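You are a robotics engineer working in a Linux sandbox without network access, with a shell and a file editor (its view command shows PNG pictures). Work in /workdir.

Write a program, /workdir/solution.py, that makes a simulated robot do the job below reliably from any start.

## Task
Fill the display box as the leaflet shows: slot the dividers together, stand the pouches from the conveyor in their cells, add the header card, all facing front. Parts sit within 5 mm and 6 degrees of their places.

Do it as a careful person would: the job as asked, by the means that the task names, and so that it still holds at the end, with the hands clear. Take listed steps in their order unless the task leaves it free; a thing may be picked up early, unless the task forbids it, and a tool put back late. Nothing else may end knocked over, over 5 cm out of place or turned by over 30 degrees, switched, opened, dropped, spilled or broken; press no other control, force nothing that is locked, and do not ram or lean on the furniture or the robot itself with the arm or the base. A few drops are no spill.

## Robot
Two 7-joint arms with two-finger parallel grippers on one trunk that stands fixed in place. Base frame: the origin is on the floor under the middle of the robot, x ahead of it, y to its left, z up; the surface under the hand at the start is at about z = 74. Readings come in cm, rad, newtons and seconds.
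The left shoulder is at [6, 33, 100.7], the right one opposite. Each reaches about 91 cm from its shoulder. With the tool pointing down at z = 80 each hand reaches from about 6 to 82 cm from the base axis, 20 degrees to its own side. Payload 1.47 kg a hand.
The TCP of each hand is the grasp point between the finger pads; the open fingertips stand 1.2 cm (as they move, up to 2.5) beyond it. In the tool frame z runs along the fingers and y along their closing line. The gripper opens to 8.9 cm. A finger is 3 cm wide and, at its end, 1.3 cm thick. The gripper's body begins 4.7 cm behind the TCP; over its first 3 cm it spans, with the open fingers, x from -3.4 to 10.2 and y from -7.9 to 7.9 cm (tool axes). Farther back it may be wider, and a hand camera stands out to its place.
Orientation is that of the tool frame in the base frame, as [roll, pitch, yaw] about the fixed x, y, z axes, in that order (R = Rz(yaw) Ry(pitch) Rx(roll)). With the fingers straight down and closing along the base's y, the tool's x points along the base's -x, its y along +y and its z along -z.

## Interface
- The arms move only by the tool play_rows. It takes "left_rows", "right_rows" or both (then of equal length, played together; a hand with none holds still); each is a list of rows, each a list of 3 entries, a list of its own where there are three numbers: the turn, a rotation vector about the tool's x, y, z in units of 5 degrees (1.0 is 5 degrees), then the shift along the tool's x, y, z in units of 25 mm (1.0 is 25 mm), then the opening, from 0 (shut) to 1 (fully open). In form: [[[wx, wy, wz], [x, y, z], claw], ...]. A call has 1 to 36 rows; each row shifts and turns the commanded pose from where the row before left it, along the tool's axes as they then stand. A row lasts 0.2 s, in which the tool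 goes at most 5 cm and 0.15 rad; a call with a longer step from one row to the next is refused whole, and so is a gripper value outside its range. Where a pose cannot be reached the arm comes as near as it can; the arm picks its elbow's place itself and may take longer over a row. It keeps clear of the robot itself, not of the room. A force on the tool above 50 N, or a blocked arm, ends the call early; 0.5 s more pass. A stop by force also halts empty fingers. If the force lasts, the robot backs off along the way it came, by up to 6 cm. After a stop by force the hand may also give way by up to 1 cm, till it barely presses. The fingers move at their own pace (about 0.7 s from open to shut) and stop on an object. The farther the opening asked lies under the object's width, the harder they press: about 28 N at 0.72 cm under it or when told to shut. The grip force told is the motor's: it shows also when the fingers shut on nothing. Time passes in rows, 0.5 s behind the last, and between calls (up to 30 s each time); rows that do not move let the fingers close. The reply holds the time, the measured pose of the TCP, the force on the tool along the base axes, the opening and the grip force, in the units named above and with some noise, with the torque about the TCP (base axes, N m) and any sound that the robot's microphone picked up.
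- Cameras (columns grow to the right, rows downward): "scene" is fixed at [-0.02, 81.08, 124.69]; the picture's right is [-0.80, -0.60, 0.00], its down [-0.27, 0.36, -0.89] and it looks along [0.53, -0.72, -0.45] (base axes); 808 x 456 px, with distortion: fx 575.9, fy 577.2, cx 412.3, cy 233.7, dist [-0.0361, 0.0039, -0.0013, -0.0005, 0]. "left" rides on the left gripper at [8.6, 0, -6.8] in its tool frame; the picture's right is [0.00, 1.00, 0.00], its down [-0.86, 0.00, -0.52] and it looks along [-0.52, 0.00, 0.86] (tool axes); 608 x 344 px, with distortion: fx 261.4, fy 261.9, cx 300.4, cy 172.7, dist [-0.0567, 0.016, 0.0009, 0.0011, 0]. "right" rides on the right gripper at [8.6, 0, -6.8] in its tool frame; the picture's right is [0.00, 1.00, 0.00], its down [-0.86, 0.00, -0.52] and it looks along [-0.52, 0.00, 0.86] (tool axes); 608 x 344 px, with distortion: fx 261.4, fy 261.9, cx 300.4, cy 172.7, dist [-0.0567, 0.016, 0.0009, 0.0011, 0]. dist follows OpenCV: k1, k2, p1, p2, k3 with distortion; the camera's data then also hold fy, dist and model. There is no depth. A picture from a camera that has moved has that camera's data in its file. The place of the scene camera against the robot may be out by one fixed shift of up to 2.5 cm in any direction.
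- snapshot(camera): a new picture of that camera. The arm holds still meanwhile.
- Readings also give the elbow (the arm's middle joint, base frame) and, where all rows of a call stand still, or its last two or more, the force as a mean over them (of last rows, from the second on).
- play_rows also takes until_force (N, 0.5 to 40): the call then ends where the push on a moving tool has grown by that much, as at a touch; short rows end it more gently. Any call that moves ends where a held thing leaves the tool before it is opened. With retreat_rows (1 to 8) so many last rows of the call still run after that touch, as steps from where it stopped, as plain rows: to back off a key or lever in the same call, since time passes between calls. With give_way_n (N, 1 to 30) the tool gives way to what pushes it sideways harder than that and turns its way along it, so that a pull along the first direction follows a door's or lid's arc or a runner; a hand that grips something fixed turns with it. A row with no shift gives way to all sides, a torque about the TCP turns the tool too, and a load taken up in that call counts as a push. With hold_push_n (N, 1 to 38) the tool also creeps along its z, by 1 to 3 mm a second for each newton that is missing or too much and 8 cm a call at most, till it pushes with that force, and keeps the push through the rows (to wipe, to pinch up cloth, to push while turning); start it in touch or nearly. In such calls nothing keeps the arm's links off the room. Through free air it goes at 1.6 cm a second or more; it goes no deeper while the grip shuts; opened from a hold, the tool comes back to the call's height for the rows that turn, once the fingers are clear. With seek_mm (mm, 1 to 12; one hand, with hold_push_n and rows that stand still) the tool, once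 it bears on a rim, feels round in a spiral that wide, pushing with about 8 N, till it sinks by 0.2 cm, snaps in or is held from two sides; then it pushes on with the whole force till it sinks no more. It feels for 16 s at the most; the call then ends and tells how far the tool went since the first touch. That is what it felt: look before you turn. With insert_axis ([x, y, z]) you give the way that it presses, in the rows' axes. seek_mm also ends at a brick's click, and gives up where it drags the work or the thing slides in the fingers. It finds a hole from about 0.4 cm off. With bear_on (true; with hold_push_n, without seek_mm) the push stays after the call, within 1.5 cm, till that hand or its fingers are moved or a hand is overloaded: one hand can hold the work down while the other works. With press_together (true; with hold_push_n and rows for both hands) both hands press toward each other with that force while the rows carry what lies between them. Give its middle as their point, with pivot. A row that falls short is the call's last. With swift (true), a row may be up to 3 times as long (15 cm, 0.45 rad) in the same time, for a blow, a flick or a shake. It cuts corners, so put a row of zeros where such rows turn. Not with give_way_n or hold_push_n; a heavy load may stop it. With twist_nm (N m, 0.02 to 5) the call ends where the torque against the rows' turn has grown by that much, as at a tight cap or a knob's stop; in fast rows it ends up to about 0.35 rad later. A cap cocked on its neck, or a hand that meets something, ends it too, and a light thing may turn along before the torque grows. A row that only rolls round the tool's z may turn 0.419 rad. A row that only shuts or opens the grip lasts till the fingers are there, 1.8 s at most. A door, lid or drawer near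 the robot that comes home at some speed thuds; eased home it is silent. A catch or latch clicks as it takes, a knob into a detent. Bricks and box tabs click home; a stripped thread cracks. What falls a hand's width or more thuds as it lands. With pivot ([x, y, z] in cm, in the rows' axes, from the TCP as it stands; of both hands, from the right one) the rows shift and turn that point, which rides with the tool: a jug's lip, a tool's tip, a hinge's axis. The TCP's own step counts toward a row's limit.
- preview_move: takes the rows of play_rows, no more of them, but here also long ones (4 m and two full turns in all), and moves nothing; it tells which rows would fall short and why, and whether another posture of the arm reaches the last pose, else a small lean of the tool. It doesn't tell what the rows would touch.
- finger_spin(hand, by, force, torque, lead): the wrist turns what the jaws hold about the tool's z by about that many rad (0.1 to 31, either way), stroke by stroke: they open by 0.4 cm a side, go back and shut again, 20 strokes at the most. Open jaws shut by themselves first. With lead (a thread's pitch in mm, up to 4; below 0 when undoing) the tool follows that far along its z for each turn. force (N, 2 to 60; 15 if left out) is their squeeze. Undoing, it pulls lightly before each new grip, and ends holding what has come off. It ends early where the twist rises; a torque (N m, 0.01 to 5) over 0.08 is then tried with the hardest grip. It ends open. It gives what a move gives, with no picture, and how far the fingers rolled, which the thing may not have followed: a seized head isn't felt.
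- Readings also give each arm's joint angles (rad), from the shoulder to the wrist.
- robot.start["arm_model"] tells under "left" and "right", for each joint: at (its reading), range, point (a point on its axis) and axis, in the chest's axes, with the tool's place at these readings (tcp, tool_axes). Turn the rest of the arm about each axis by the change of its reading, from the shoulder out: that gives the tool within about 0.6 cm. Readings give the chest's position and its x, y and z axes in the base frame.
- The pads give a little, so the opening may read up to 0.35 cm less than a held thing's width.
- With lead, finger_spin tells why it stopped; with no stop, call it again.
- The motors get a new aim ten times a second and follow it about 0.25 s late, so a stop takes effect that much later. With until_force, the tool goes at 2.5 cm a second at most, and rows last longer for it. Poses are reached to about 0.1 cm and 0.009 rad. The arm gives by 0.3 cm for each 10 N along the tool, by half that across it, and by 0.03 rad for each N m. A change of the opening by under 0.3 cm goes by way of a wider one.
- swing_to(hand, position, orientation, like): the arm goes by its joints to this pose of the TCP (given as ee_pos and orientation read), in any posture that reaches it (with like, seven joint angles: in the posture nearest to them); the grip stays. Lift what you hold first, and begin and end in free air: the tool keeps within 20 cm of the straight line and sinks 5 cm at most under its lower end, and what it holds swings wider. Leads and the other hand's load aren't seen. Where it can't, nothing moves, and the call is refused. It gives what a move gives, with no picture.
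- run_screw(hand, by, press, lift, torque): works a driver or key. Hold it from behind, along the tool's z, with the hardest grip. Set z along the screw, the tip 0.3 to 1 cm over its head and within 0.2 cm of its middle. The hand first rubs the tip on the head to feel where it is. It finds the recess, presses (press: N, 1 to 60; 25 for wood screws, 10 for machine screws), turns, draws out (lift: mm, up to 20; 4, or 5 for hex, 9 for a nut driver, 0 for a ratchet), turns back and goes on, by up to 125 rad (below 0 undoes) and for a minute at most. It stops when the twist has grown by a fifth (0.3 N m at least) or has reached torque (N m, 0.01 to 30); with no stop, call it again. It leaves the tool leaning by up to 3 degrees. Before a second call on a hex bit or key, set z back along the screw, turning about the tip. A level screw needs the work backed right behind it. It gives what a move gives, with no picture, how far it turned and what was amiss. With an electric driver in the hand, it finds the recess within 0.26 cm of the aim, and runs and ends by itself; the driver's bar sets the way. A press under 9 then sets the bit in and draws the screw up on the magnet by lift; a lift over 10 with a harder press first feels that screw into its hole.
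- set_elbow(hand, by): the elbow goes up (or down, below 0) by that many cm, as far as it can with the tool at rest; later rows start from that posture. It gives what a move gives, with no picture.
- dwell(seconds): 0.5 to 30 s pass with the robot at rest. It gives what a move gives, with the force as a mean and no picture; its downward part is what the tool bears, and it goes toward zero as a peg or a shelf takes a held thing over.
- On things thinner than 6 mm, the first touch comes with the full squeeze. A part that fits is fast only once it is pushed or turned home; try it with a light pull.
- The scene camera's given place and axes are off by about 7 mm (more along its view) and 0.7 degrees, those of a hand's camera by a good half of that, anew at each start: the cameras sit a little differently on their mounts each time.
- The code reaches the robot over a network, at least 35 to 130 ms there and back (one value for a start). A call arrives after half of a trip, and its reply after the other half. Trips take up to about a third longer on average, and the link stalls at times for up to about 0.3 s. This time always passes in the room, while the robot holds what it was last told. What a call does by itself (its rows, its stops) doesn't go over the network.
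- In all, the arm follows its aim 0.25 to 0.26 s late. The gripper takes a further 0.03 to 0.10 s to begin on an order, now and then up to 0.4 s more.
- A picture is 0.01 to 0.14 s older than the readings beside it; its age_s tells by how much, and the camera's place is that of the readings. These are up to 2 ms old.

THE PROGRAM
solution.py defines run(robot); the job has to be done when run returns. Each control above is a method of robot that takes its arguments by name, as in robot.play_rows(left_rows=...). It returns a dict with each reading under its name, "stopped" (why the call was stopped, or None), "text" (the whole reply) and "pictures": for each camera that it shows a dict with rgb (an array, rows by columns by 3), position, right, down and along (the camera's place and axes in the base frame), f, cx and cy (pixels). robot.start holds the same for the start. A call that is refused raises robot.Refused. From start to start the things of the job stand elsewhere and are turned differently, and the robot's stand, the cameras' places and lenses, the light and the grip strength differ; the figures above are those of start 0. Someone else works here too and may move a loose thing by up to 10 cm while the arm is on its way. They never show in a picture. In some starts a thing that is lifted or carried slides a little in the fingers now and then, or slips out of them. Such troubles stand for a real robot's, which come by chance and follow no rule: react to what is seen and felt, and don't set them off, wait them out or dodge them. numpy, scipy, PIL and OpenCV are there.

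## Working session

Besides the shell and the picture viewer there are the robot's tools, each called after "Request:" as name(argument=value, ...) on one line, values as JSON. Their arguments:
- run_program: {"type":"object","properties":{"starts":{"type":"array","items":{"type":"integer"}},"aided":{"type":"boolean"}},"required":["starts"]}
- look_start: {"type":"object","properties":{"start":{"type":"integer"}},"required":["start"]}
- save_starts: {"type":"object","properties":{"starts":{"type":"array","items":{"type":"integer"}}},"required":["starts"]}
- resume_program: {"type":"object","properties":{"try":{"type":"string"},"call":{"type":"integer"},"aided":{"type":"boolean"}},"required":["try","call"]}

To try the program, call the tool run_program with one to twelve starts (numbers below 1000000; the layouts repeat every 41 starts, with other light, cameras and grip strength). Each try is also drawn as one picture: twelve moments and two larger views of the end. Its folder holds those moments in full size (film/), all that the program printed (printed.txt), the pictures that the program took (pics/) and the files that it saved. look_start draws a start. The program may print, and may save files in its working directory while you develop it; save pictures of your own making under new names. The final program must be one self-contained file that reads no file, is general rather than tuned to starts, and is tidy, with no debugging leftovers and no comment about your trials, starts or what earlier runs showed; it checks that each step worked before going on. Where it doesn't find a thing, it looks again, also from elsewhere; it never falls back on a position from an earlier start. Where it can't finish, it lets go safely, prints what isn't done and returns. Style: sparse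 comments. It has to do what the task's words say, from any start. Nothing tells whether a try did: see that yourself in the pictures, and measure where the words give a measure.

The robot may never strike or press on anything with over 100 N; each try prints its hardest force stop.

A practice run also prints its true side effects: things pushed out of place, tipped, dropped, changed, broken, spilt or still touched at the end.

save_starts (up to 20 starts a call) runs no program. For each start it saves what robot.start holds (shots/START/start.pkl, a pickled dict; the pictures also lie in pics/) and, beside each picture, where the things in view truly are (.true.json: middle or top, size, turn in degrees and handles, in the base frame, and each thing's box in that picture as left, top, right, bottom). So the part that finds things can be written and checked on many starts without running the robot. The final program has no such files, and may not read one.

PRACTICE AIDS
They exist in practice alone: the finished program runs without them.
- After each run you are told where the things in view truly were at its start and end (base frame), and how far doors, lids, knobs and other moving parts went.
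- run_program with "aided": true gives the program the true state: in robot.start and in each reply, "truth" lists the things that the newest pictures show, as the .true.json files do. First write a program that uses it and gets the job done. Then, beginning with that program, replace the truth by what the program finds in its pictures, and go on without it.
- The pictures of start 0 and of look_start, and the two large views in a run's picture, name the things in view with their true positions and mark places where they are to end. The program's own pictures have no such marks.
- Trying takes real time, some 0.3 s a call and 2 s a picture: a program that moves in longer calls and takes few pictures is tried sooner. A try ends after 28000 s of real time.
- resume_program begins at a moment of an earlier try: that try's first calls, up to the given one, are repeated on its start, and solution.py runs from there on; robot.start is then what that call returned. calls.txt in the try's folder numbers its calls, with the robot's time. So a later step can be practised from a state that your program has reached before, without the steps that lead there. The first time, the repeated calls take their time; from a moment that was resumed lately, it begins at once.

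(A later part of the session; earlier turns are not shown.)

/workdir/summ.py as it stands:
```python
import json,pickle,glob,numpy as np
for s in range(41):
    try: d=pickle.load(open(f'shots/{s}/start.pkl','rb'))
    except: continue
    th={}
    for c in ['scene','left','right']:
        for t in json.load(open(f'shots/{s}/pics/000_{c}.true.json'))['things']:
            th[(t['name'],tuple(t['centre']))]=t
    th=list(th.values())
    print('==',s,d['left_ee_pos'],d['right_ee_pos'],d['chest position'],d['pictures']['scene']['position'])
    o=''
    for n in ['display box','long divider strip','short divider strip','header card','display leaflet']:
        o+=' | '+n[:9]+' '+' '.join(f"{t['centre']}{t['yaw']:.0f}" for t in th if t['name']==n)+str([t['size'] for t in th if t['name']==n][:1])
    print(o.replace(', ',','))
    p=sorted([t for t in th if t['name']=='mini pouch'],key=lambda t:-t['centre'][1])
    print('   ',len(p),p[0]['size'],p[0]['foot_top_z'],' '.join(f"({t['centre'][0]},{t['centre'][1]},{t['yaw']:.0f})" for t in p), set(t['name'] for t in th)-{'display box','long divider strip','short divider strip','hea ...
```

```bash
cd /workdir; python3 summ.py | tail -n +61 | cut -c1-330; python3 -c "
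from PIL import Image
im=Image.new('RGB',(808*2,456*3))
for i,s in enumerate([0,1,6,11,13,10]): im.paste(Image.open(f'shots/{s}/pics/000_scene.png'),((i%2)*808,(i//2)*456))
im.save('pics/m.png')"
```

```text
== 20 [38.0, 26.43, 110.86] [38.0, -9.45, 108.17] [-0.0, 0.0, 100.69] [ 30.54  97.53 117.02]
 | display b [42.4,10.0,77.7]-90[[25.6,15.2,7.5]] | long divi [36.5,40.5,77.5]-90 [42.0,40.5,77.5]-90[[24.7,0.3,5.5]] | short div [39.0,-17.0,77.6]-90 [45.0,-17.0,77.6]-90[[13.5,0.3,5.5]] | header ca [47.9,40.5,83.8]-90[[24.6,0.3,18.0]] | display l []
    9 [7.0, 3.4, 11.0] [80.0, 91.0] (60.6,51.9,-15) (58.8,41.4,-149) (60.0,31.4,60) (59.8,18.2,-95) (59.3,9.3,-87) (60.5,-1.5,-96) (60.6,-11.6,-86) (60.7,-25.4,-85) (61.5,-36.1,92) set()
== 21 [43.66, 23.49, 110.12] [42.09, -19.23, 106.59] [0.0, 0.02, 100.71] [ 31.49  84.88 124.8 ]
 | display b [52.4,0.0,77.7]-90[[25.6,15.2,7.5]] | long divi [46.5,30.5,77.5]-90 [52.0,30.5,77.5]-90[[24.7,0.3,5.5]] | short div [49.0,-27.0,77.6]-90 [55.0,-27.0,77.6]-90[[13.5,0.3,5.5]] | header ca [57.9,30.5,83.8]-90[[24.6,0.3,18.0]] | display l []
    9 [7.0, 3.4, 11.0] [80.0, 91.0] (71.3,42.0,148) (69.0,29.8,-89) (70.4,19.2,-81) (70.8,8.8,77) (69.8,-2.0,-83) (70.1,-12.0,-101) (69.7,-21.6,-84) (70.0,-31.5,-83) (70.4,-51.1,-33) set()
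== 22 [42.62, 32.19, 101.62] [46.11, -4.13, 110.22] [0.0, 0.01, 100.71] [  5.22 -61.51 120.96]
 | display b [47.4,15.0,77.7]-90[[25.6,15.2,7.5]] | long divi [41.5,45.5,77.5]-90 [47.0,45.5,77.5]-90[[24.7,0.3,5.5]] | short div [44.0,-12.0,77.6]-90 [50.0,-12.0,77.6]-90[[13.5,0.3,5.5]] | header ca [52.9,45.5,83.8]-90[[24.6,0.3,18.0]] | display l []
    9 [7.0, 3.4, 11.0] [80.0, 91.0] (65.7,54.8,-75) (66.0,40.9,-6) (66.4,32.0,115) (64.7,21.9,17) (65.7,12.3,-85) (66.9,3.2,-56) (65.1,-6.9,-79) (65.2,-16.1,-82) (65.7,-26.1,-89) set()
== 23 [40.94, 21.61, 104.6] [42.97, -17.27, 107.06] [-0.02, 0.01, 100.69] [ 32.91  85.42 115.68]
 | display b [47.4,0.0,77.7]-90[[25.6,15.2,7.5]] | long divi [41.5,30.5,77.5]-90 [47.0,30.5,77.5]-90[[24.7,0.3,5.5]] | short div [44.0,-27.0,77.6]-90 [50.0,-27.0,77.6]-90[[13.5,0.3,5.5]] | header ca [52.9,30.5,83.8]-90[[24.6,0.3,18.0]] | display l []
    9 [7.0, 3.4, 11.0] [80.0, 91.0] (66.4,39.8,163) (65.2,30.4,-84) (64.0,18.7,56) (65.0,9.6,-85) (64.6,-3.6,-17) (65.1,-12.1,-94) (64.0,-22.4,-90) (65.1,-33.2,-84) (63.6,-46.2,147) set()
== 24 [36.88, 13.11, 108.94] [42.73, -17.78, 107.97] [0.02, -0.0, 100.69] [ 10.06  80.11 131.66]
 | display b [37.4,0.0,77.7]-90[[25.6,15.2,7.5]] | long divi [31.5,30.5,77.5]-90 [37.0,30.5,77.5]-90[[24.7,0.3,5.5]] | short div [34.0,-27.0,77.6]-90 [40.0,-27.0,77.6]-90[[13.5,0.3,5.5]] | header ca [42.9,30.5,83.8]-90[[24.6,0.3,18.0]] | display l [77.4,-5.0,96.3]-90[[42.0,19.3,26.5]]
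    9 [7.0, 3.4, 11.0] [80.0, 91.0] (56.0,39.3,-62) (54.3,29.2,-66) (51.7,18.5,-22) (54.0,8.6,-94) (51.8,-0.9,-142) (54.8,-9.6,-98) (54.7,-24.7,-175) (55.2,-33.5,137) (58.8,-44.5,143) set()
== 25 [40.17, 22.97, 106.37] [44.57, -12.49, 101.85] [-0.0, -0.02, 100.71] [ 20.81  94.85 120.93]
 | display b [37.4,10.0,77.7]-90[[25.6,15.2,7.5]] | long divi [31.5,40.5,77.5]-90 [37.0,40.5,77.5]-90[[24.7,0.3,5.5]] | short div [34.0,-17.0,77.6]-90 [40.0,-17.0,77.6]-90[[13.5,0.3,5.5]] | header ca [42.9,40.5,83.8]-90[[24.6,0.3,18.0]] | display l [77.4,5.0,96.3]-90[[42.0,19.3,26.5]]
    9 [7.0, 3.4, 11.0] [80.0, 91.0] (55.3,47.4,-98) (55.6,37.6,114) (55.7,27.8,-84) (54.9,18.0,-98) (56.9,8.1,-91) (54.5,-1.5,-97) (56.4,-11.8,163) (54.9,-19.4,-169) (55.8,-28.9,57) set()
== 26 [40.37, 22.63, 103.86] [43.14, -16.83, 106.92] [0.01, -0.01, 100.7] [ 39.94  87.44 127.45]
 | display b [52.4,5.0,77.7]-90[[25.6,15.2,7.5]] | long divi [46.5,35.5,77.5]-90 [52.0,35.5,77.5]-90[[24.7,0.3,5.5]] | short div [49.0,-22.0,77.6]-90 [55.0,-22.0,77.6]-90[[13.5,0.3,5.5]] | header ca [57.9,35.5,83.8]-90[[24.6,0.3,18.0]] | display l []
    9 [7.0, 3.4, 11.0] [80.0, 91.0] (70.0,43.5,-98) (70.0,33.5,-91) (68.4,23.9,-138) (69.0,12.5,4) (71.2,3.1,-27) (71.1,-5.1,39) (69.4,-16.8,-88) (70.2,-27.5,-88) (70.4,-36.5,-96) set()
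== 27 [36.33, 14.64, 111.56] [42.93, -17.31, 100.64] [-0.01, -0.01, 100.7] [  5.76  76.33 129.56]
 | display b [42.4,0.0,77.7]-90[[25.6,15.2,7.5]] | long divi [36.5,30.5,77.5]-90 [42.0,30.5,77.5]-90[[24.7,0.3,5.5]] | short div [39.0,-27.0,77.6]-90 [45.0,-27.0,77.6]-90[[13.5,0.3,5.5]] | header ca [47.9,30.5,83.8]-90[[24.6,0.3,18.0]] | display l [82.4,-5.0,96.3]-90[[42.0,19.3,26.5]]
    9 [7.0, 3.4, 11.0] [80.0, 91.0] (60.1,39.6,-96) (61.4,30.1,-11) (61.3,17.9,38) (59.4,7.9,-92) (59.1,-2.7,-86) (60.6,-11.7,-98) (60.0,-21.5,-90) (60.1,-33.5,-84) (61.5,-47.1,-139) set()
== 28 [40.04, 23.22, 107.98] [44.76, -11.81, 103.25] [-0.01, 0.0, 100.7] [ 34.45  97.77 112.28]
 | display b [52.4,10.0,77.7]-90[[25.6,15.2,7.5]] | long divi [46.5,40.5,77.5]-90 [52.0,40.5,77.5]-90[[24.7,0.3,5.5]] | short div [49.0,-17.0,77.6]-90 [55.0,-17.0,77.6]-90[[13.5,0.3,5.5]] | header ca [57.9,40.5,83.8]-90[[24.6,0.3,18.0]] | display l []
    9 [7.0, 3.4, 11.0] [80.0, 91.0] (69.5,50.9,118) (68.2,38.5,-121) (69.6,29.0,-86) (70.2,19.6,-88) (70.6,9.2,-88) (68.7,-0.1,12) (69.5,-10.9,-96) (70.8,-25.3,-57) (68.6,-33.4,-20) set()
== 29 [38.16, 8.76, 111.53] [41.81, -19.85, 104.52] [-0.0, 0.02, 100.7] [ 14.76 109.04 135.44]
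 | display b [47.4,-5.0,77.7]-90[[25.6,15.2,7.5]] | long divi [41.5,25.5,77.5]-90 [47.0,25.5,77.5]-90[[24.7,0.3,5.5]] | short div [44.0,-32.0,77.6]-90 [50.0,-32.0,77.6]-90[[13.5,0.3,5.5]] | header ca [52.9,25.5,83.8]-90[[24.6,0.3,18.0]] | display l []
    9 [7.0, 3.4, 11.0] [80.0, 91.0] (65.4,33.8,-99) (65.0,23.5,-91) (64.3,14.5,-84) (65.7,3.0,-91) (65.9,-7.1,2) (66.3,-14.6,105) (64.7,-25.9,-94) (66.1,-38.4,-62) (65.8,-49.7,-128) set()
== 30 [46.65, 64.82, 101.07] [41.55, -20.41, 107.21] [-0.01, -0.0, 100.68] [ 17.55 -87.44 113.98]
 | display b [52.4,-5.0,77.7]-90[[25.6,15.2,7.5]] | long divi [46.5,25.5,77.5]-90 [52.0,25.5,77.5]-90[[24.7,0.3,5.5]] | short div [49.0,-32.0,77.6]-90 [55.0,-32.0,77.6]-90[[13.5,0.3,5.5]] | header ca [57.9,25.5,83.8]-90[[24.6,0.3,18.0]] | display l []
    9 [7.0, 3.4, 11.0] [80.0, 91.0] (70.3,34.2,-96) (70.0,23.0,-94) (70.0,13.5,-84) (68.3,3.4,86) (70.3,-6.8,-86) (68.3,-17.5,53) (69.1,-27.3,-89) (70.7,-36.3,-85) (70.0,-46.5,-93) set()
== 31 [35.08, 60.54, 100.77] [41.1, -21.24, 109.25] [0.01, 0.02, 100.71] [ 11.92 -85.94 114.45]
 | display b [47.4,0.0,77.7]-90[[25.6,15.2,7.5]] | long divi [41.5,30.5,77.5]-90 [47.0,30.5,77.5]-90[[24.7,0.3,5.5]] | short div [44.0,-27.0,77.6]-90 [50.0,-27.0,77.6]-90[[13.5,0.3,5.5]] | header ca [52.9,30.5,83.8]-90[[24.6,0.3,18.0]] | display l []
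    9 [7.0, 3.4, 11.0] [80.0, 91.0] (66.7,37.9,-6) (64.7,29.9,-101) (65.1,19.9,-89) (61.3,7.8,121) (65.0,-1.5,-87) (64.7,-10.9,-102) (64.3,-20.2,-97) (65.0,-29.4,-81) (65.7,-44.1,-131) set()
== 32 [40.66, 22.11, 105.9] [37.87, -9.94, 108.19] [0.01, 0.0, 100.71] [ 21.06 -73.59 113.46]
 | display b [47.4,10.0,77.7]-90[[25.6,15.2,7.5]] | long divi [41.5,40.5,77.5]-90 [47.0,40.5,77.5]-90[[24.7,0.3,5.5]] | short div [44.0,-17.0,77.6]-90 [50.0,-17.0,77.6]-90[[13.5,0.3,5.5]] | header ca [52.9,40.5,83.8]-90[[24.6,0.3,18.0]] | display l []
    9 [7.0, 3.4, 11.0] [80.0, 91.0] (63.7,51.7,64) (64.4,36.6,-157) (65.3,27.8,-82) (65.9,18.5,-95) (64.0,8.8,-87) (64.6,1.0,6) (64.7,-13.1,20) (65.6,-21.5,-86) (63.1,-30.7,-90) set()
== 33 [38.46, 25.75, 110.84] [37.44, -11.52, 109.61] [0.0, 0.0, 100.71] [ -0.95 118.57 136.91]
 | display b [42.4,10.0,77.7]-90[[25.6,15.2,7.5]] | long divi [36.5,40.5,77.5]-90 [42.0,40.5,77.5]-90[[24.7,0.3,5.5]] | short div [39.0,-17.0,77.6]-90 [45.0,-17.0,77.6]-90[[13.5,0.3,5.5]] | header ca [47.9,40.5,83.8]-90[[24.6,0.3,18.0]] | display l []
    9 [7.0, 3.4, 11.0] [80.0, 91.0] (60.1,49.1,-93) (59.7,39.0,-100) (60.6,30.0,-81) (60.3,20.1,-100) (59.7,9.9,-81) (60.0,-1.1,-105) (59.5,-10.5,-87) (59.2,-20.6,-78) (59.8,-31.7,-88) set()
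== 34 [42.4, 18.55, 101.54] [41.11, -21.28, 104.15] [0.01, 0.0, 100.7] [  2.03  82.42 119.52]
 | display b [37.4,0.0,77.7]-90[[25.6,15.2,7.5]] | long divi [31.5,30.5,77.5]-90 [37.0,30.5,77.5]-90[[24.7,0.3,5.5]] | short div [34.0,-27.0,77.6]-90 [40.0,-27.0,77.6]-90[[13.5,0.3,5.5]] | header ca [42.9,30.5,83.8]-90[[24.6,0.3,18.0]] | display l [77.4,-5.0,96.3]-90[[42.0,19.3,26.5]]
    9 [7.0, 3.4, 11.0] [80.0, 91.0] (53.2,42.4,-96) (54.3,29.0,-95) (55.0,18.5,-84) (55.0,7.4,-84) (53.7,-2.0,-100) (55.1,-12.6,-90) (54.6,-22.2,-84) (55.0,-31.5,-83) (55.2,-51.1,114) set()
== 35 [34.97, 60.65, 103.72] [41.76, -19.95, 106.54] [0.0, -0.01, 100.7] [-32.38 208.53 150.08]
 | display b [52.4,0.0,77.7]-90[[25.6,15.2,7.5]] | long divi [46.5,30.5,77.5]-90 [52.0,30.5,77.5]-90[[24.7,0.3,5.5]] | short div [49.0,-27.0,77.6]-90 [55.0,-27.0,77.6]-90[[13.5,0.3,5.5]] | header ca [57.9,30.5,83.8]-90[[24.6,0.3,18.0]] | display l []
    9 [7.0, 3.4, 11.0] [80.0, 91.0] (69.6,40.4,3) (71.4,31.1,-96) (70.1,23.6,-13) (70.3,11.7,-103) (70.2,-0.9,-82) (71.6,-9.4,-10) (69.7,-19.1,-14) (69.8,-29.6,-80) (71.1,-47.9,34) set()
== 36 [43.87, 30.43, 102.19] [38.13, -8.92, 108.04] [0.01, 0.02, 100.7] [ 8.000e-02 -6.368e+01  1.243e+02]
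 | display b [52.4,15.0,77.7]-90[[25.6,15.2,7.5]] | long divi [46.5,45.5,77.5]-90 [52.0,45.5,77.5]-90[[24.7,0.3,5.5]] | short div [49.0,-12.0,77.6]-90 [55.0,-12.0,77.6]-90[[13.5,0.3,5.5]] | header ca [57.9,45.5,83.8]-90[[24.6,0.3,18.0]] | display l []
    9 [7.0, 3.4, 11.0] [80.0, 91.0] (69.5,53.7,-101) (69.8,42.0,-145) (70.6,32.5,-83) (70.2,22.5,-99) (70.0,13.5,-87) (68.8,2.9,-176) (68.8,-7.6,-90) (69.8,-16.4,-83) (70.7,-34.7,-157) set()
== 37 [35.81, 15.85, 111.16] [41.96, -19.52, 101.74] [0.0, 0.01, 100.69] [ 14.86  77.36 129.42]
 | display b [52.4,0.0,77.7]-90[[25.6,15.2,7.5]] | long divi [46.5,30.5,77.5]-90 [52.0,30.5,77.5]-90[[24.7,0.3,5.5]] | short div [49.0,-27.0,77.6]-90 [55.0,-27.0,77.6]-90[[13.5,0.3,5.5]] | header ca [57.9,30.5,83.8]-90[[24.6,0.3,18.0]] | display l []
    9 [7.0, 3.4, 11.0] [80.0, 91.0] (71.0,42.7,127) (69.0,24.7,55) (71.6,16.8,-10) (71.7,6.2,180) (69.4,-1.8,-85) (70.0,-11.5,-97) (70.7,-19.5,158) (69.8,-28.9,-88) (68.7,-46.7,1) set()
== 38 [36.79, 13.4, 108.34] [41.11, -21.28, 102.63] [-0.01, -0.0, 100.71] [  5.06  79.92 111.13]
 | display b [42.4,0.0,77.7]-90[[25.6,15.2,7.5]] | long divi [36.5,30.5,77.5]-90 [42.0,30.5,77.5]-90[[24.7,0.3,5.5]] | short div [39.0,-27.0,77.6]-90 [45.0,-27.0,77.6]-90[[13.5,0.3,5.5]] | header ca [47.9,30.5,83.8]-90[[24.6,0.3,18.0]] | display l []
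    9 [7.0, 3.4, 11.0] [80.0, 91.0] (60.3,38.3,-99) (59.9,28.6,-88) (60.7,18.7,-84) (60.0,8.5,-94) (60.7,-1.5,100) (60.1,-11.4,-93) (59.3,-21.6,-91) (60.1,-32.7,-88) (60.3,-48.0,-97) set()
== 39 [39.32, 24.38, 106.88] [45.6, -7.96, 101.97] [0.01, 0.0, 100.69] [  3.08 -65.61 119.3 ]
 | display b [42.4,10.0,77.7]-90[[25.6,15.2,7.5]] | long divi [36.5,40.5,77.5]-90 [42.0,40.5,77.5]-90[[24.7,0.3,5.5]] | short div [39.0,-17.0,77.6]-90 [45.0,-17.0,77.6]-90[[13.5,0.3,5.5]] | header ca [47.9,40.5,83.8]-90[[24.6,0.3,18.0]] | display l [82.4,5.0,96.3]-90[[42.0,19.3,26.5]]
    9 [7.0, 3.4, 11.0] [80.0, 91.0] (60.0,48.5,-98) (59.2,39.0,-86) (59.3,29.4,-83) (60.1,19.1,-89) (59.5,10.3,-85) (59.5,-1.5,-94) (59.6,-11.3,-90) (59.9,-21.2,-79) (59.8,-29.5,-2) set()
== 40 [35.81, 15.88, 108.74] [42.38, -18.58, 107.56] [-0.01, 0.02, 100.71] [ 24.24  82.65 125.77]
 | display b [42.4,0.0,77.7]-90[[25.6,15.2,7.5]] | long divi [36.5,30.5,77.5]-90 [42.0,30.5,77.5]-90[[24.7,0.3,5.5]] | short div [39.0,-27.0,77.6]-90 [45.0,-27.0,77.6]-90[[13.5,0.3,5.5]] | header ca [47.9,30.5,83.8]-90[[24.6,0.3,18.0]] | display l [81.6,-5.0,96.3]-90[[42.0,19.3,26.5]]
    9 [7.0, 3.4, 11.0] [80.0, 91.0] (60.4,40.0,-100) (59.7,29.8,-94) (59.3,17.8,-84) (59.5,8.3,-89) (60.0,-0.6,-83) (61.1,-8.2,2) (58.3,-16.3,-132) (60.3,-29.7,-78) (59.7,-40.0,-87) set()
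```

View /workdir/pics/m.png

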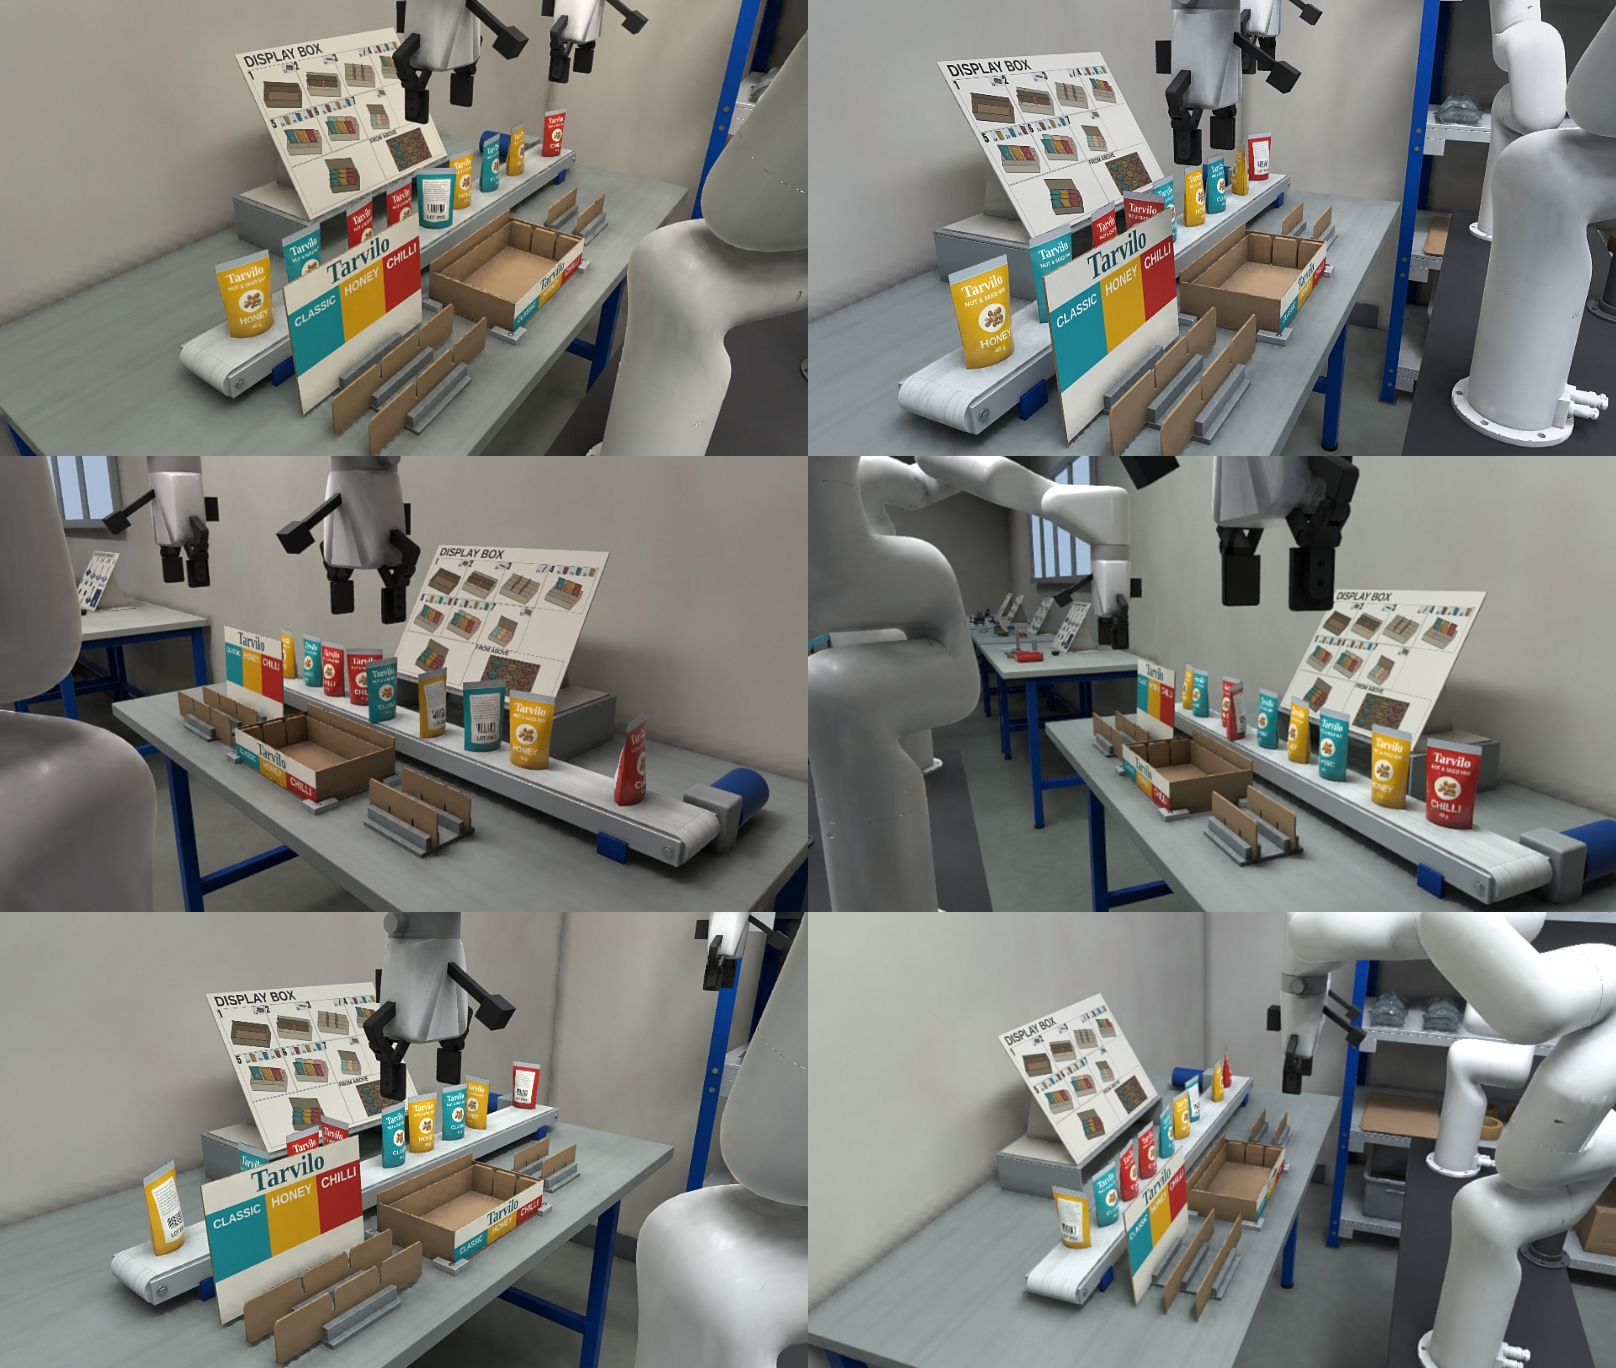

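```bash
cd /workdir; mkdir -p dev; cat > dev/base.py <<'E'
import numpy as np, cv2, pickle, json
from scipy.spatial.transform import Rotation as Rot
DOWN=np.diag([-1.,1.,-1.])
def Rz(d): return Rot.from_euler('z',d,degrees=True).as_matrix()
def Ry(d): return Rot.from_euler('y',d,degrees=True).as_matrix()
def Rx(d): return Rot.from_euler('x',d,degrees=True).as_matrix()
class B:
    def __init__(s,robot):
        s.r=robot; s.last=robot.start; s.claw={h:min(1.0,robot.start[h+'_width']/8.9) for h in('left','right')}; s.n=0
    def pose(s,h):
        return np.array(s.last[h+'_ee_pos'],float), Rot.from_euler('xyz',s.last[h+'_orientation']).as_matrix()
    def rows(s,h,p,R,claw,step=4.0,turn=0.13,start=None):
        p0,R0=start or s.pose(h)
        w=Rot.from_matrix(R0.T@R).as_rotvec()
        n=int(max(1,np.ceil(np.linalg.norm(p-p0)/step),np.ceil(np.linalg.norm(w)/turn)))
        out=[];Rc=R0
        for i in range(n):
            out.append([list(map(float,w/n/np.radians(5))),list(map(float,Rc.T@(p-p0)/n/2.5)),float(claw)])
            Rc=Rc@Rot.from_rotvec(w/n).as_matrix()
        return out
    def go(s,h,p=None,R=None,claw=None,step=4.0,turn=0.13,**kw):
        p0,R0=s.pose(h)
        p=p0 if p is None else np.array(p,float); R=R0 if R is None else R
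        if claw is not None: s.claw[h]=claw
        rows=s.rows(h,p,R,s.claw[h],step,turn)
        for i in range(0,len(rows),36):
            s.last=s.r.play_rows(**{h+'_rows':rows[i:i+36]},**kw)
            if s.last['stopped']: break
        q,Q=s.pose(h)
        print(h,'go',np.round(p,2),'err',np.round(q-p,2),'rot',np.round(np.degrees(Rot.from_matrix(Q@R.T).as_rotvec()),2),'F',s.last[h+'_wrist_force'],'w',s.last[h+'_width'],'t',s.last['time'],s.last['stopped'],list(s.last.get('pictures',{})))
        return s.last
    def snap(s,c,name):
        r=s.r.snapshot(camera=c)
        p=r['pictures'][c]
        pickle.dump(r,open(name+'.pkl','wb'))
        cv2.imwrite(name+'.png',p['rgb'][:,:,::-1])
        return r
E
cat dev/base.py > solution.py; cat >> solution.py <<'E'
def run(robot):
    b=B(robot)
    b.go('left',[40,30,112],DOWN)
    print(b.last['text'])
    print(b.last.keys())
    b.go('right',[45,-5,112],DOWN)
    b.go('right',[60,0,104],Ry(-35)@DOWN)
    r=b.snap('right','leaf0')
    print(r['text']); print(r.keys())
    for i,(x,y,z) in enumerate([(70,11,103),(70,0,103),(70,-11,103),(65,-10,98),(65,0,98),(65,10,98)]):
        b.go('right',[x,y,z],Ry(-35)@DOWN)
        b.snap('right',f'leaf{i+1}')
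    b.go('right',[45,0,112],DOWN)
    b.go('right',[45,5,95],Ry(15)@DOWN)
    b.snap('right','box0')
    b.go('right',[40,5,90],DOWN)
    b.snap('right','box1')
    b.go('right',[40,5,100],DOWN)
    b.go('right',[38,5,100],Rz(90)@DOWN)
    b.go('right',[38,5,90],Rz(90)@DOWN)
    b.snap('right','box2')
    b.go('right',[38,-5,90],Rz(90)@DOWN)
    b.snap('right','box3')
    b.go('right',[38,-22,90],Rz(90)@DOWN)
    b.snap('right','short0')
    b.go('right',[32,-22,100],DOWN)
    b.go('right',[32,-22,85],DOWN)
    b.snap('right','short1')
    b.go('right',[32,-22,100],DOWN)
    b.go('left',[27,35,105],DOWN)
    b.go('left',[27,35,88],DOWN)
    b.snap('left','long0')
    b.go('left',[33,35,105],DOWN)
    b.go('left',[37,35,105],Rz(-90)@DOWN)
    b.snap('left','long1')
    b.go('left',[37,5,105],Rz(-90)@DOWN)
    b.go('left',[37,2,90],Rz(-90)@DOWN)
    b.snap('left','box4')
    print(b.last['text'])
E
```

```text
(no output)
```

Request:
run_program(starts=[0], aided=true)

```text
start 0: the program ran to its end; ended at 50 s after 42 calls; force stops 0; side effects: none; picture: runs/004_start0/film.png
truly, at the start (base frame, cm): long divider strip middle [31.5, 35.5, 77.5], turned -90.0 degrees; short divider strip middle [34.0, -22.0, 77.6], turned -90.0 degrees; long divider strip middle [37.0, 35.5, 77.5], turned -90.0 degrees; short divider strip middle [40.0, -22.0, 77.6], turned -90.0 degrees; header card middle [42.9, 35.5, 83.8], turned -90.0 degrees; mini pouch middle [55.0, 44.3, 85.5], turned -106.0 degrees; mini pouch middle [54.7, 34.6, 85.5], turned -90.0 degrees; mini pouch middle [54.8, 22.5, 85.5], turned -82.0 degrees; mini pouch middle [54.9, 12.7, 85.5], turned -87.0 degrees; mini pouch middle [53.7, 3.6, 85.5], turned 39.0 degrees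; mini pouch middle [55.0, -6.5, 85.5], turned -97.0 degrees; mini pouch middle [54.8, -17.5, 85.5], turned -87.0 degrees; mini pouch middle [54.9, -29.1, 85.5], turned -87.0 degrees; mini pouch middle [53.6, -45.4, 85.5], turned -109.0 degrees; display box middle [37.4, 5.0, 77.7], turned -90.0 degrees; display leaflet middle [77.4, 0.0, 96.3], turned -90.0 degrees
truly, at the end (base frame, cm): long divider strip middle [31.5, 35.5, 77.5], turned -90.0 degrees; short divider strip middle [34.0, -22.0, 77.6], turned -90.0 degrees; long divider strip middle [37.0, 35.5, 77.5], turned -90.0 degrees; short divider strip middle [40.0, -22.0, 77.6], turned -90.0 degrees; header card middle [42.9, 35.5, 83.8], turned -90.0 degrees; mini pouch middle [55.0, 44.3, 85.5], turned -106.0 degrees; mini pouch middle [54.7, 34.6, 85.5], turned -90.0 degrees; mini pouch middle [54.8, 22.5, 85.5], turned -82.0 degrees; mini pouch middle [54.9, 12.7, 85.5], turned -87.0 degrees; mini pouch middle [53.7, 3.6, 85.5], turned 39.0 degrees; mini pouch middle [55.0, -6.5, 85.5], turned -97.0 degrees; mini pouch middle [54.8, -17.5, 85.5], turned -87.0 degrees; mini pouch middle [54.9, -29.1, 85.5], turned -87.0 degrees; mini pouch middle [53.6, -45.4, 85.5], turned -109.0 degrees; display box middle [37.4, 5.0, 77.7], turned -90.0 degrees; display leaflet middle [77.4, 0.0, 96.3], turned -90.0 degrees
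 -1.0, -0.1] w 8.89 t 19.9 None []
right go [40.  5. 90.] err [-0.15 -0.1  -0.12] rot [-0.09 -0.23  0.09] F [-0.2, -0.4, 0.5] w 8.89 t 21.3 None []
right go [ 40.   5. 100.] err [-0.02  0.14  0.02] rot [-0.32  0.06  0.09] F [0.9, -0.8, 0.1] w 8.89 t 22.5 None []
right go [ 38.   5. 100.] err [ 0.04 -0.08  0.07] rot [ 0.4  0.2 -0.3] F [1.0, 0.3, -0.7] w 8.89 t 27.5 None []
right go [38.  5. 90.] err [-0.13 -0.09 -0.1 ] rot [-0.11  0.21  0.1 ] F [0.0, -0.1, -0.2] w 8.89 t 28.8 None []
right go [38. -5. 90.] err [0.15 0.09 0.08] rot [ 0.06 -0.02 -0.07] F [1.2, -0.7, 0.7] w 8.89 t 30.2 None []
right go [ 38. -22.  90.] err [-0.05 12.58  0.22] rot [ 0.17 -0.02 -0.07] F [-0.7, 0.0, 0.4] w 8.89 t 31.3 None []
right go [ 32. -22. 100.] err [ 0.1   0.2  -0.05] rot [-0.21 -0.4  -0.38] F [0.1, 0.1, 0.1] w 8.89 t 34.5 None []
right go [ 32. -22.  85.] err [-0.27 -0.05  0.1 ] rot [-0.32  0.4   0.09] F [-0.2, 0.1, -0.7] w 8.89 t 35.9 None []
right go [ 32. -22. 100.] err [-0.04 -0.17 -0.1 ] rot [ 0.09 -0.29 -0.03] F [0.6, -0.5, 0.3] w 8.89 t 38.1 None []
left go [ 27.  35. 105.] err [ 0.27  0.03 -0.25] rot [-0.02 -0.11  0.09] F [-0.1, 0.0, 0.3] w 8.91 t 39.6 None []
left go [27. 35. 88.] err [-0.08 -0.17  0.09] rot [ 0.02  0.17 -0.03] F [0.0, 0.4, 0.8] w 8.91 t 41.1 None []
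left go [ 33.  35. 105.] err [-0.11  0.21 -0.07] rot [-0.09 -0.11  0.03] F [0.5, 0.1, -0.3] w 8.91 t 42.8 None []
left go [ 37.  35. 105.] err [-0.45 -0.02  0.11] rot [-0.12  0.08  8.89] F [0.0, 0.0, 1.0] w 8.91 t 45.9 None []
left go [ 37.   5. 105.] err [ 0.11 -0.17 -0.32] rot [ 0.4  -0.21  0.07] F [0.2, 0.2, -0.4] w 8.91 t 48.2 None []
left go [37.  2. 90.] err [-0.02  0.22  0.19] rot [0.11 0.09 0.18] F [0.5, -0.7, 0.1] w 8.91 t 49.5 None []
time: 49.5
left_ee_pos: [36.98, 2.22, 90.19]
left_orientation: [-3.14, -0.002, 1.574]
left_wrist_force: [0.5, -0.7, 0.1]
left_torque: [0.0, 0.03, 0.0]
left_width: 8.91
left_gripper_force: 0.0
left_joint angles: [2.704, -1.681, -1.134, 2.138, -1.421, 1.998, -3.002]
left_elbow: [34.63, 41.05, 99.74]
right_ee_pos: [31.98, -22.16, 99.88]
right_orientation: [3.14, 0.005, -3.14]
right_wrist_force: [-0.5, 0.2, 0.3]
right_torque: [-0.01, 0.02, 0.02]
right_width: 8.89
right_gripper_force: 0.1
right_joint angles: [-1.176, 1.489, 2.337, 2.429, -0.899, 1.969, -1.716]
right_elbow: [20.65, -58.31, 106.73]
left joints allow a turn about the tool's z of: [0.0, -6.283]
chest position: [-0.02, -0.01, 100.7]
chest axes: [[1.0, 0.0, 0.0], [0.0, 1.0, -0.0001], [0.0, 0.0001, 1.0]]
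```

```bash
cd /workdir; ls runs/004_start0 runs/004_start0/*/; head -c 3500 runs/004_start0/printed.txt; cat runs/004_start0/calls.txt | head -20
```

```text
runs/004_start0:
box0.pkl
box0.png
box1.pkl
box1.png
box2.pkl
box2.png
box3.pkl
box3.png
box4.pkl
box4.png
calls.txt
film
film.png
leaf0.pkl
leaf0.png
leaf1.pkl
leaf1.png
leaf2.pkl
leaf2.png
leaf3.pkl
leaf3.png
leaf4.pkl
leaf4.png
leaf5.pkl
leaf5.png
leaf6.pkl
leaf6.png
long0.pkl
long0.png
long1.pkl
long1.png
pics
printed.txt
short0.pkl
short0.png
short1.pkl
short1.png
solution.py

runs/004_start0/film/:
00_0s.png
01_6s.png
02_6s.png
03_12s.png
04_18s.png
05_28s.png
06_28s.png
07_35s.png
08_40s.png
09_46s.png
10_46s.png
11_50s.png

runs/004_start0/pics/:
000_left.json
000_left.png
000_right.json
000_right.png
000_scene.json
000_scene.png
004_right.json
004_right.png
007_right.json
007_right.png
009_right.json
009_right.png
011_right.json
011_right.png
014_right.json
014_right.png
016_right.json
016_right.png
018_right.json
018_right.png
022_right.json
022_right.png
024_right.json
024_right.png
029_right.json
029_right.png
031_right.json
031_right.png
033_right.json
033_right.png
037_right.json
037_right.png
042_left.json
042_left.png
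046_left.json
046_left.png
049_left.json
049_left.png
left go [ 40.  30. 112.] err [-0.05  0.02  0.11] rot [-0.21 -0.11  0.02] F [0.0, 0.5, -0.4] w 8.91 t 1.2 None []
time: 1.2
left_ee_pos: [39.95, 30.02, 112.11]
left_orientation: [-3.138, 0.002, 3.142]
left_wrist_force: [0.0, 0.5, -0.4]
left_torque: [-0.05, 0.01, -0.01]
left_width: 8.91
left_gripper_force: 0.0
left_joint angles: [0.583, -0.487, -0.36, 2.025, -0.162, 1.576, -2.878]
left_elbow: [-0.61, 39.76, 129.02]
right_ee_pos: [37.45, -11.38, 107.39]
right_orientation: [3.142, 0.0, 3.142]
right_wrist_force: [0.5, -0.1, 0.5]
right_torque: [0.0, -0.04, 0.02]
right_width: 8.89
right_gripper_force: 0.0
right_joint angles: [0.833, -0.335, -0.192, 2.066, -0.065, 1.405, -2.48]
right_elbow: [3.64, -37.44, 129.98]
left joints allow a turn about the tool's z of: [1.396, -6.283]
chest position: [-0.02, -0.02, 100.7]
chest axes: [[1.0, 0.0, 0.0], [0.0, 1.0, 0.0], [0.0, 0.0, 1.0]]
dict_keys(['stopped', 'text', 'time', 'left_ee_pos', 'left_orientation', 'left_wrist_force', 'left_torque', 'left_width', 'left_gripper_force', 'left_joint angles', 'left_elbow', 'right_ee_pos', 'right_orientation', 'right_wrist_force', 'right_torque', 'right_width', 'right_gripper_force', 'right_joint angles', 'right_elbow', "left joints allow a turn about the tool's z of", 'chest position', 'chest axes', 'truth', 'pictures'])
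right go [ 45.  -5. 112.] err [ 0.08  0.08 -0.03] rot [-0.09  0.11  0.02] F [1.3, 0.3, 0.2] w 8.89 t 2.4 None []
right go [ 60.   0. 104.] err [-0.13 -0.03  0.05] rot [0.07 0.22 0.02] F [0.1, 0.0, -0.1] w 8.89 t 4.1 None []
taken
dict_keys(['stopped', 'text', 'taken', 'truth', 'pictures'])
right go [ 70.  11. 103.] err [ 0.21 -0.01  0.18] rot [-0.07 -0.18  0.15] F [1.6, 0.2, -0.4] w 8.89 t 6.3 None []
right go [ 70.   0. 103.] err [-0.04  0.09 -0.09] rot [-0.03 -0.29 -0.34] F [0.0, -0.9, 0.5] w 8.89 t 7.6 None []
right go [ 70. -11. 103.] err [-0.13  0.13 -0.1 ] rot [ 0.26 -0.01  0.39] F [1.1, 0.6, -0.3] w 8.89 t 9.6 None []
right go [ 65. -10.  98.] err [ 0.06 -0.22  0.07] rot [-0.07  0.22 -0.37] F [-0.2, -0.1, 0.1] w 8.89 t 11.5 None []
right go [65.  0. 98.] err [ 0.13  0.02 -0.11] rot [-0.17 -0.24 -0.15] F [-0.2, 0.9, 0.1] w 8.89 t 12.7 None []
right go [65. 10. 98.] err [-0.12 -0.08  0.16] rot [0.07 0.22 0.37] F [0.0, -0.3, -0.5] w 8.89 t 14.7 None []
right go [ 45.   0. 112.] err [ 0.14  0.15 -0.16] rot [0.21 0.   0.21] F [0.0, 0.2, 1.5] w 8.89 t 17.5 None []
right go [45.  5. 95.] err [-0.08 -0.04  0.17] rot [-0.03  0.01 -0.2 ] F [0.4, -1.0, -0.1] w 8.89 t 19.9 None []
right go [40.  5. 90.] err [-0.15 -0.1  -0.12] rot [-0.09 -0.23  0.09] F [-0.2, -0.4, 0.5] w 8.89 t 21.3 None []
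right go [ 40.   5. 100.] err [-0.02  0.14  0.02] rot [-0.32  0.06  0.09] F [0.9, -0.8, 0.1] w 8.89 t 22.5 None []
right go [ 38.   5. 100.] err [ 0.04 -0.08  0.07] rot [ 0.4  0.2 -0.3] F [1.0, 0.3, -0.7] w 8.89 t 27.5 None []
right go [38.  5. 90.] err [-0.13 -0.09 -0.1 ] rot [-0.11  0.21  0.1 ] F [0.0, -0.1, -0.2] w 8.89 t 28.8 None []
right go [38. -5. 90.] err [0.15 0.09 0.08] rot [ 0.06 -0.02 -0.07] F [1.2, -0.7, 0.7] w 8.89 t 30.2 None []
right go [ 38. -22.  90.] err [-0.05 12.58  0.22] rot [ 0.17 -0.02 -0.07] F [-0.7, 0.0, 0.4] w 8.89 t 31.3 None []
right go [ 32. -22. 100.] err [ 0.1   0.2  -0.05] rot [-0.21 -0.4  -0.38] F [0.1, 0.1, 0.1] w 8.89 t 34.5 None []
right go [ 32. -22.  85.] err [-0.27 -0.05  0.1 ] rot [-0.32  0.4   0.09] F [-0.2, 0.1, -0.7] w 8.89 t 35.9 None []
right go [ 32. -22. 100.] err [-0.04 -0.17 -0.1 ] rot [ 0.09 -0.29 -0.03] F [0.6, -0.1 1.2 s play_rows
2 2.4 s play_rows
3 4.1 s play_rows
4 4.1 s snapshot
5 6.3 s play_rows
6 6.3 s snapshot
7 7.6 s play_rows
8 7.7 s snapshot
9 9.6 s play_rows
10 9.7 s snapshot
11 11.5 s play_rows
12 11.5 s snapshot
13 12.7 s play_rows
14 12.8 s snapshot
15 14.7 s play_rows
16 14.8 s snapshot
17 17.5 s play_rows
18 19.9 s play_rows
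19 20.0 s snapshot
20 21.3 s play_rows
```

View /workdir/runs/004_start0/film.png

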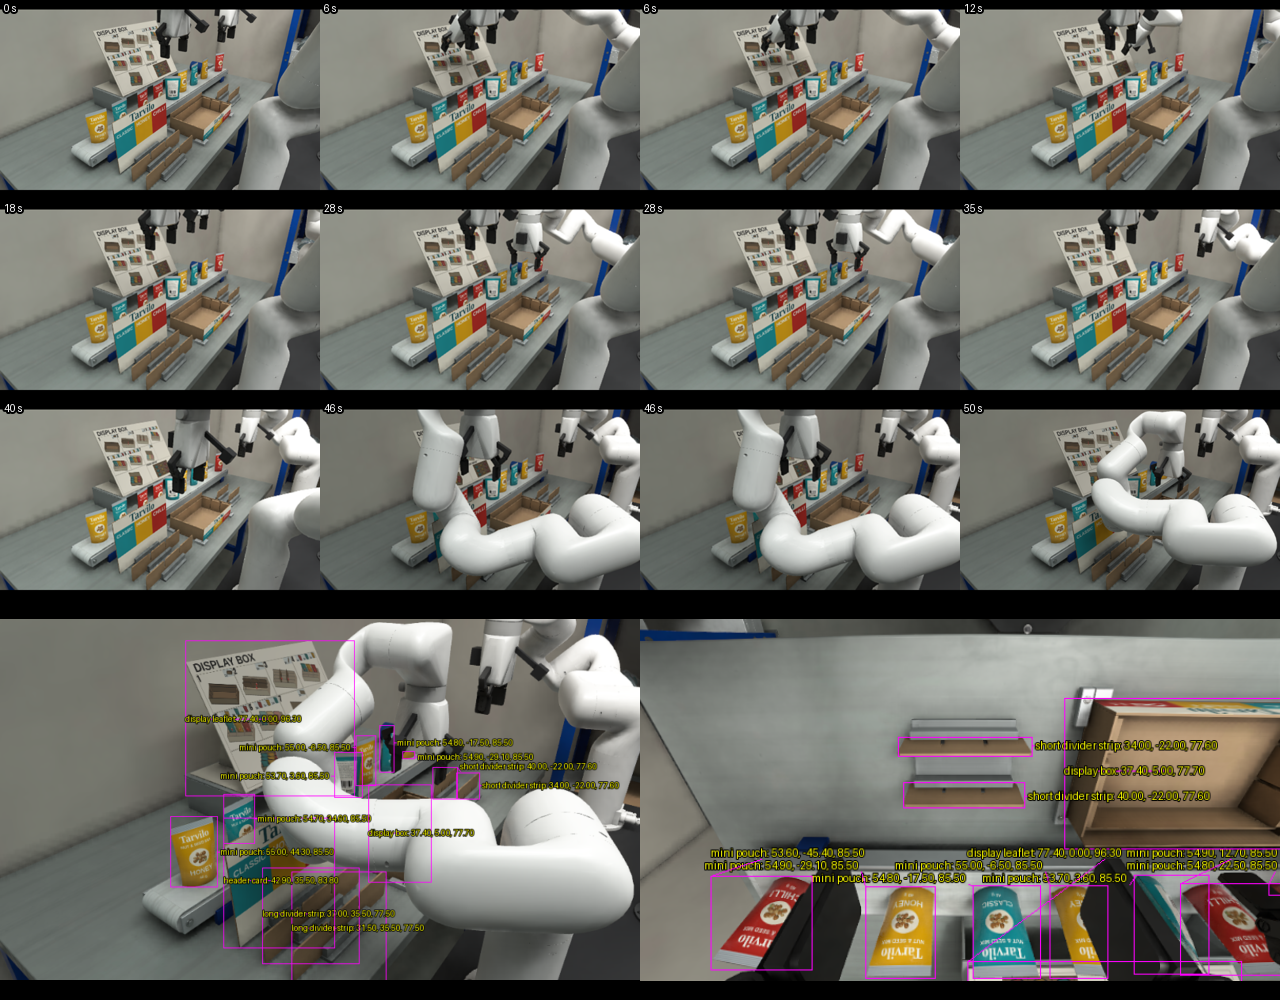

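```bash
cd /workdir; cat > dev/mont.py <<'E'
import sys,cv2,numpy as np
# usage: mont.py out cols scale rot files...
out,cols,sc,rot=sys.argv[1],int(sys.argv[2]),float(sys.argv[3]),int(sys.argv[4])
ims=[]
for f in sys.argv[5:]:
    im=cv2.imread(f)
    if rot: im=im[::-1,::-1].copy()
    im=cv2.resize(im,None,fx=sc,fy=sc,interpolation=cv2.INTER_CUBIC if sc>=1 else cv2.INTER_AREA)
    cv2.putText(im,'/'.join(f.split('/')[-2:])[-30:],(4,14),0,0.45,(0,255,255),1)
    ims.append(im)
h=max(i.shape[0] for i in ims);w=max(i.shape[1] for i in ims)
M=np.zeros((h*((len(ims)+cols-1)//cols),w*cols,3),np.uint8)
for k,i in enumerate(ims): M[k//cols*h:k//cols*h+i.shape[0],k%cols*w:k%cols*w+i.shape[1]]=i
cv2.imwrite(out,M)
E
R=runs/004_start0; python3 dev/mont.py pics/m.png 2 1.5 1 $R/leaf{1,3,2,5,6,4}.png; python3 dev/mont.py pics/m2.png 2 1.5 1 $R/box{0,1,2,3,4}.png $R/short0.png;  python3 dev/mont.py pics/m3.png 2 1.5 1 $R/short1.png $R/long{0,1}.png $R/leaf0.png
```

```text
(no output)
```

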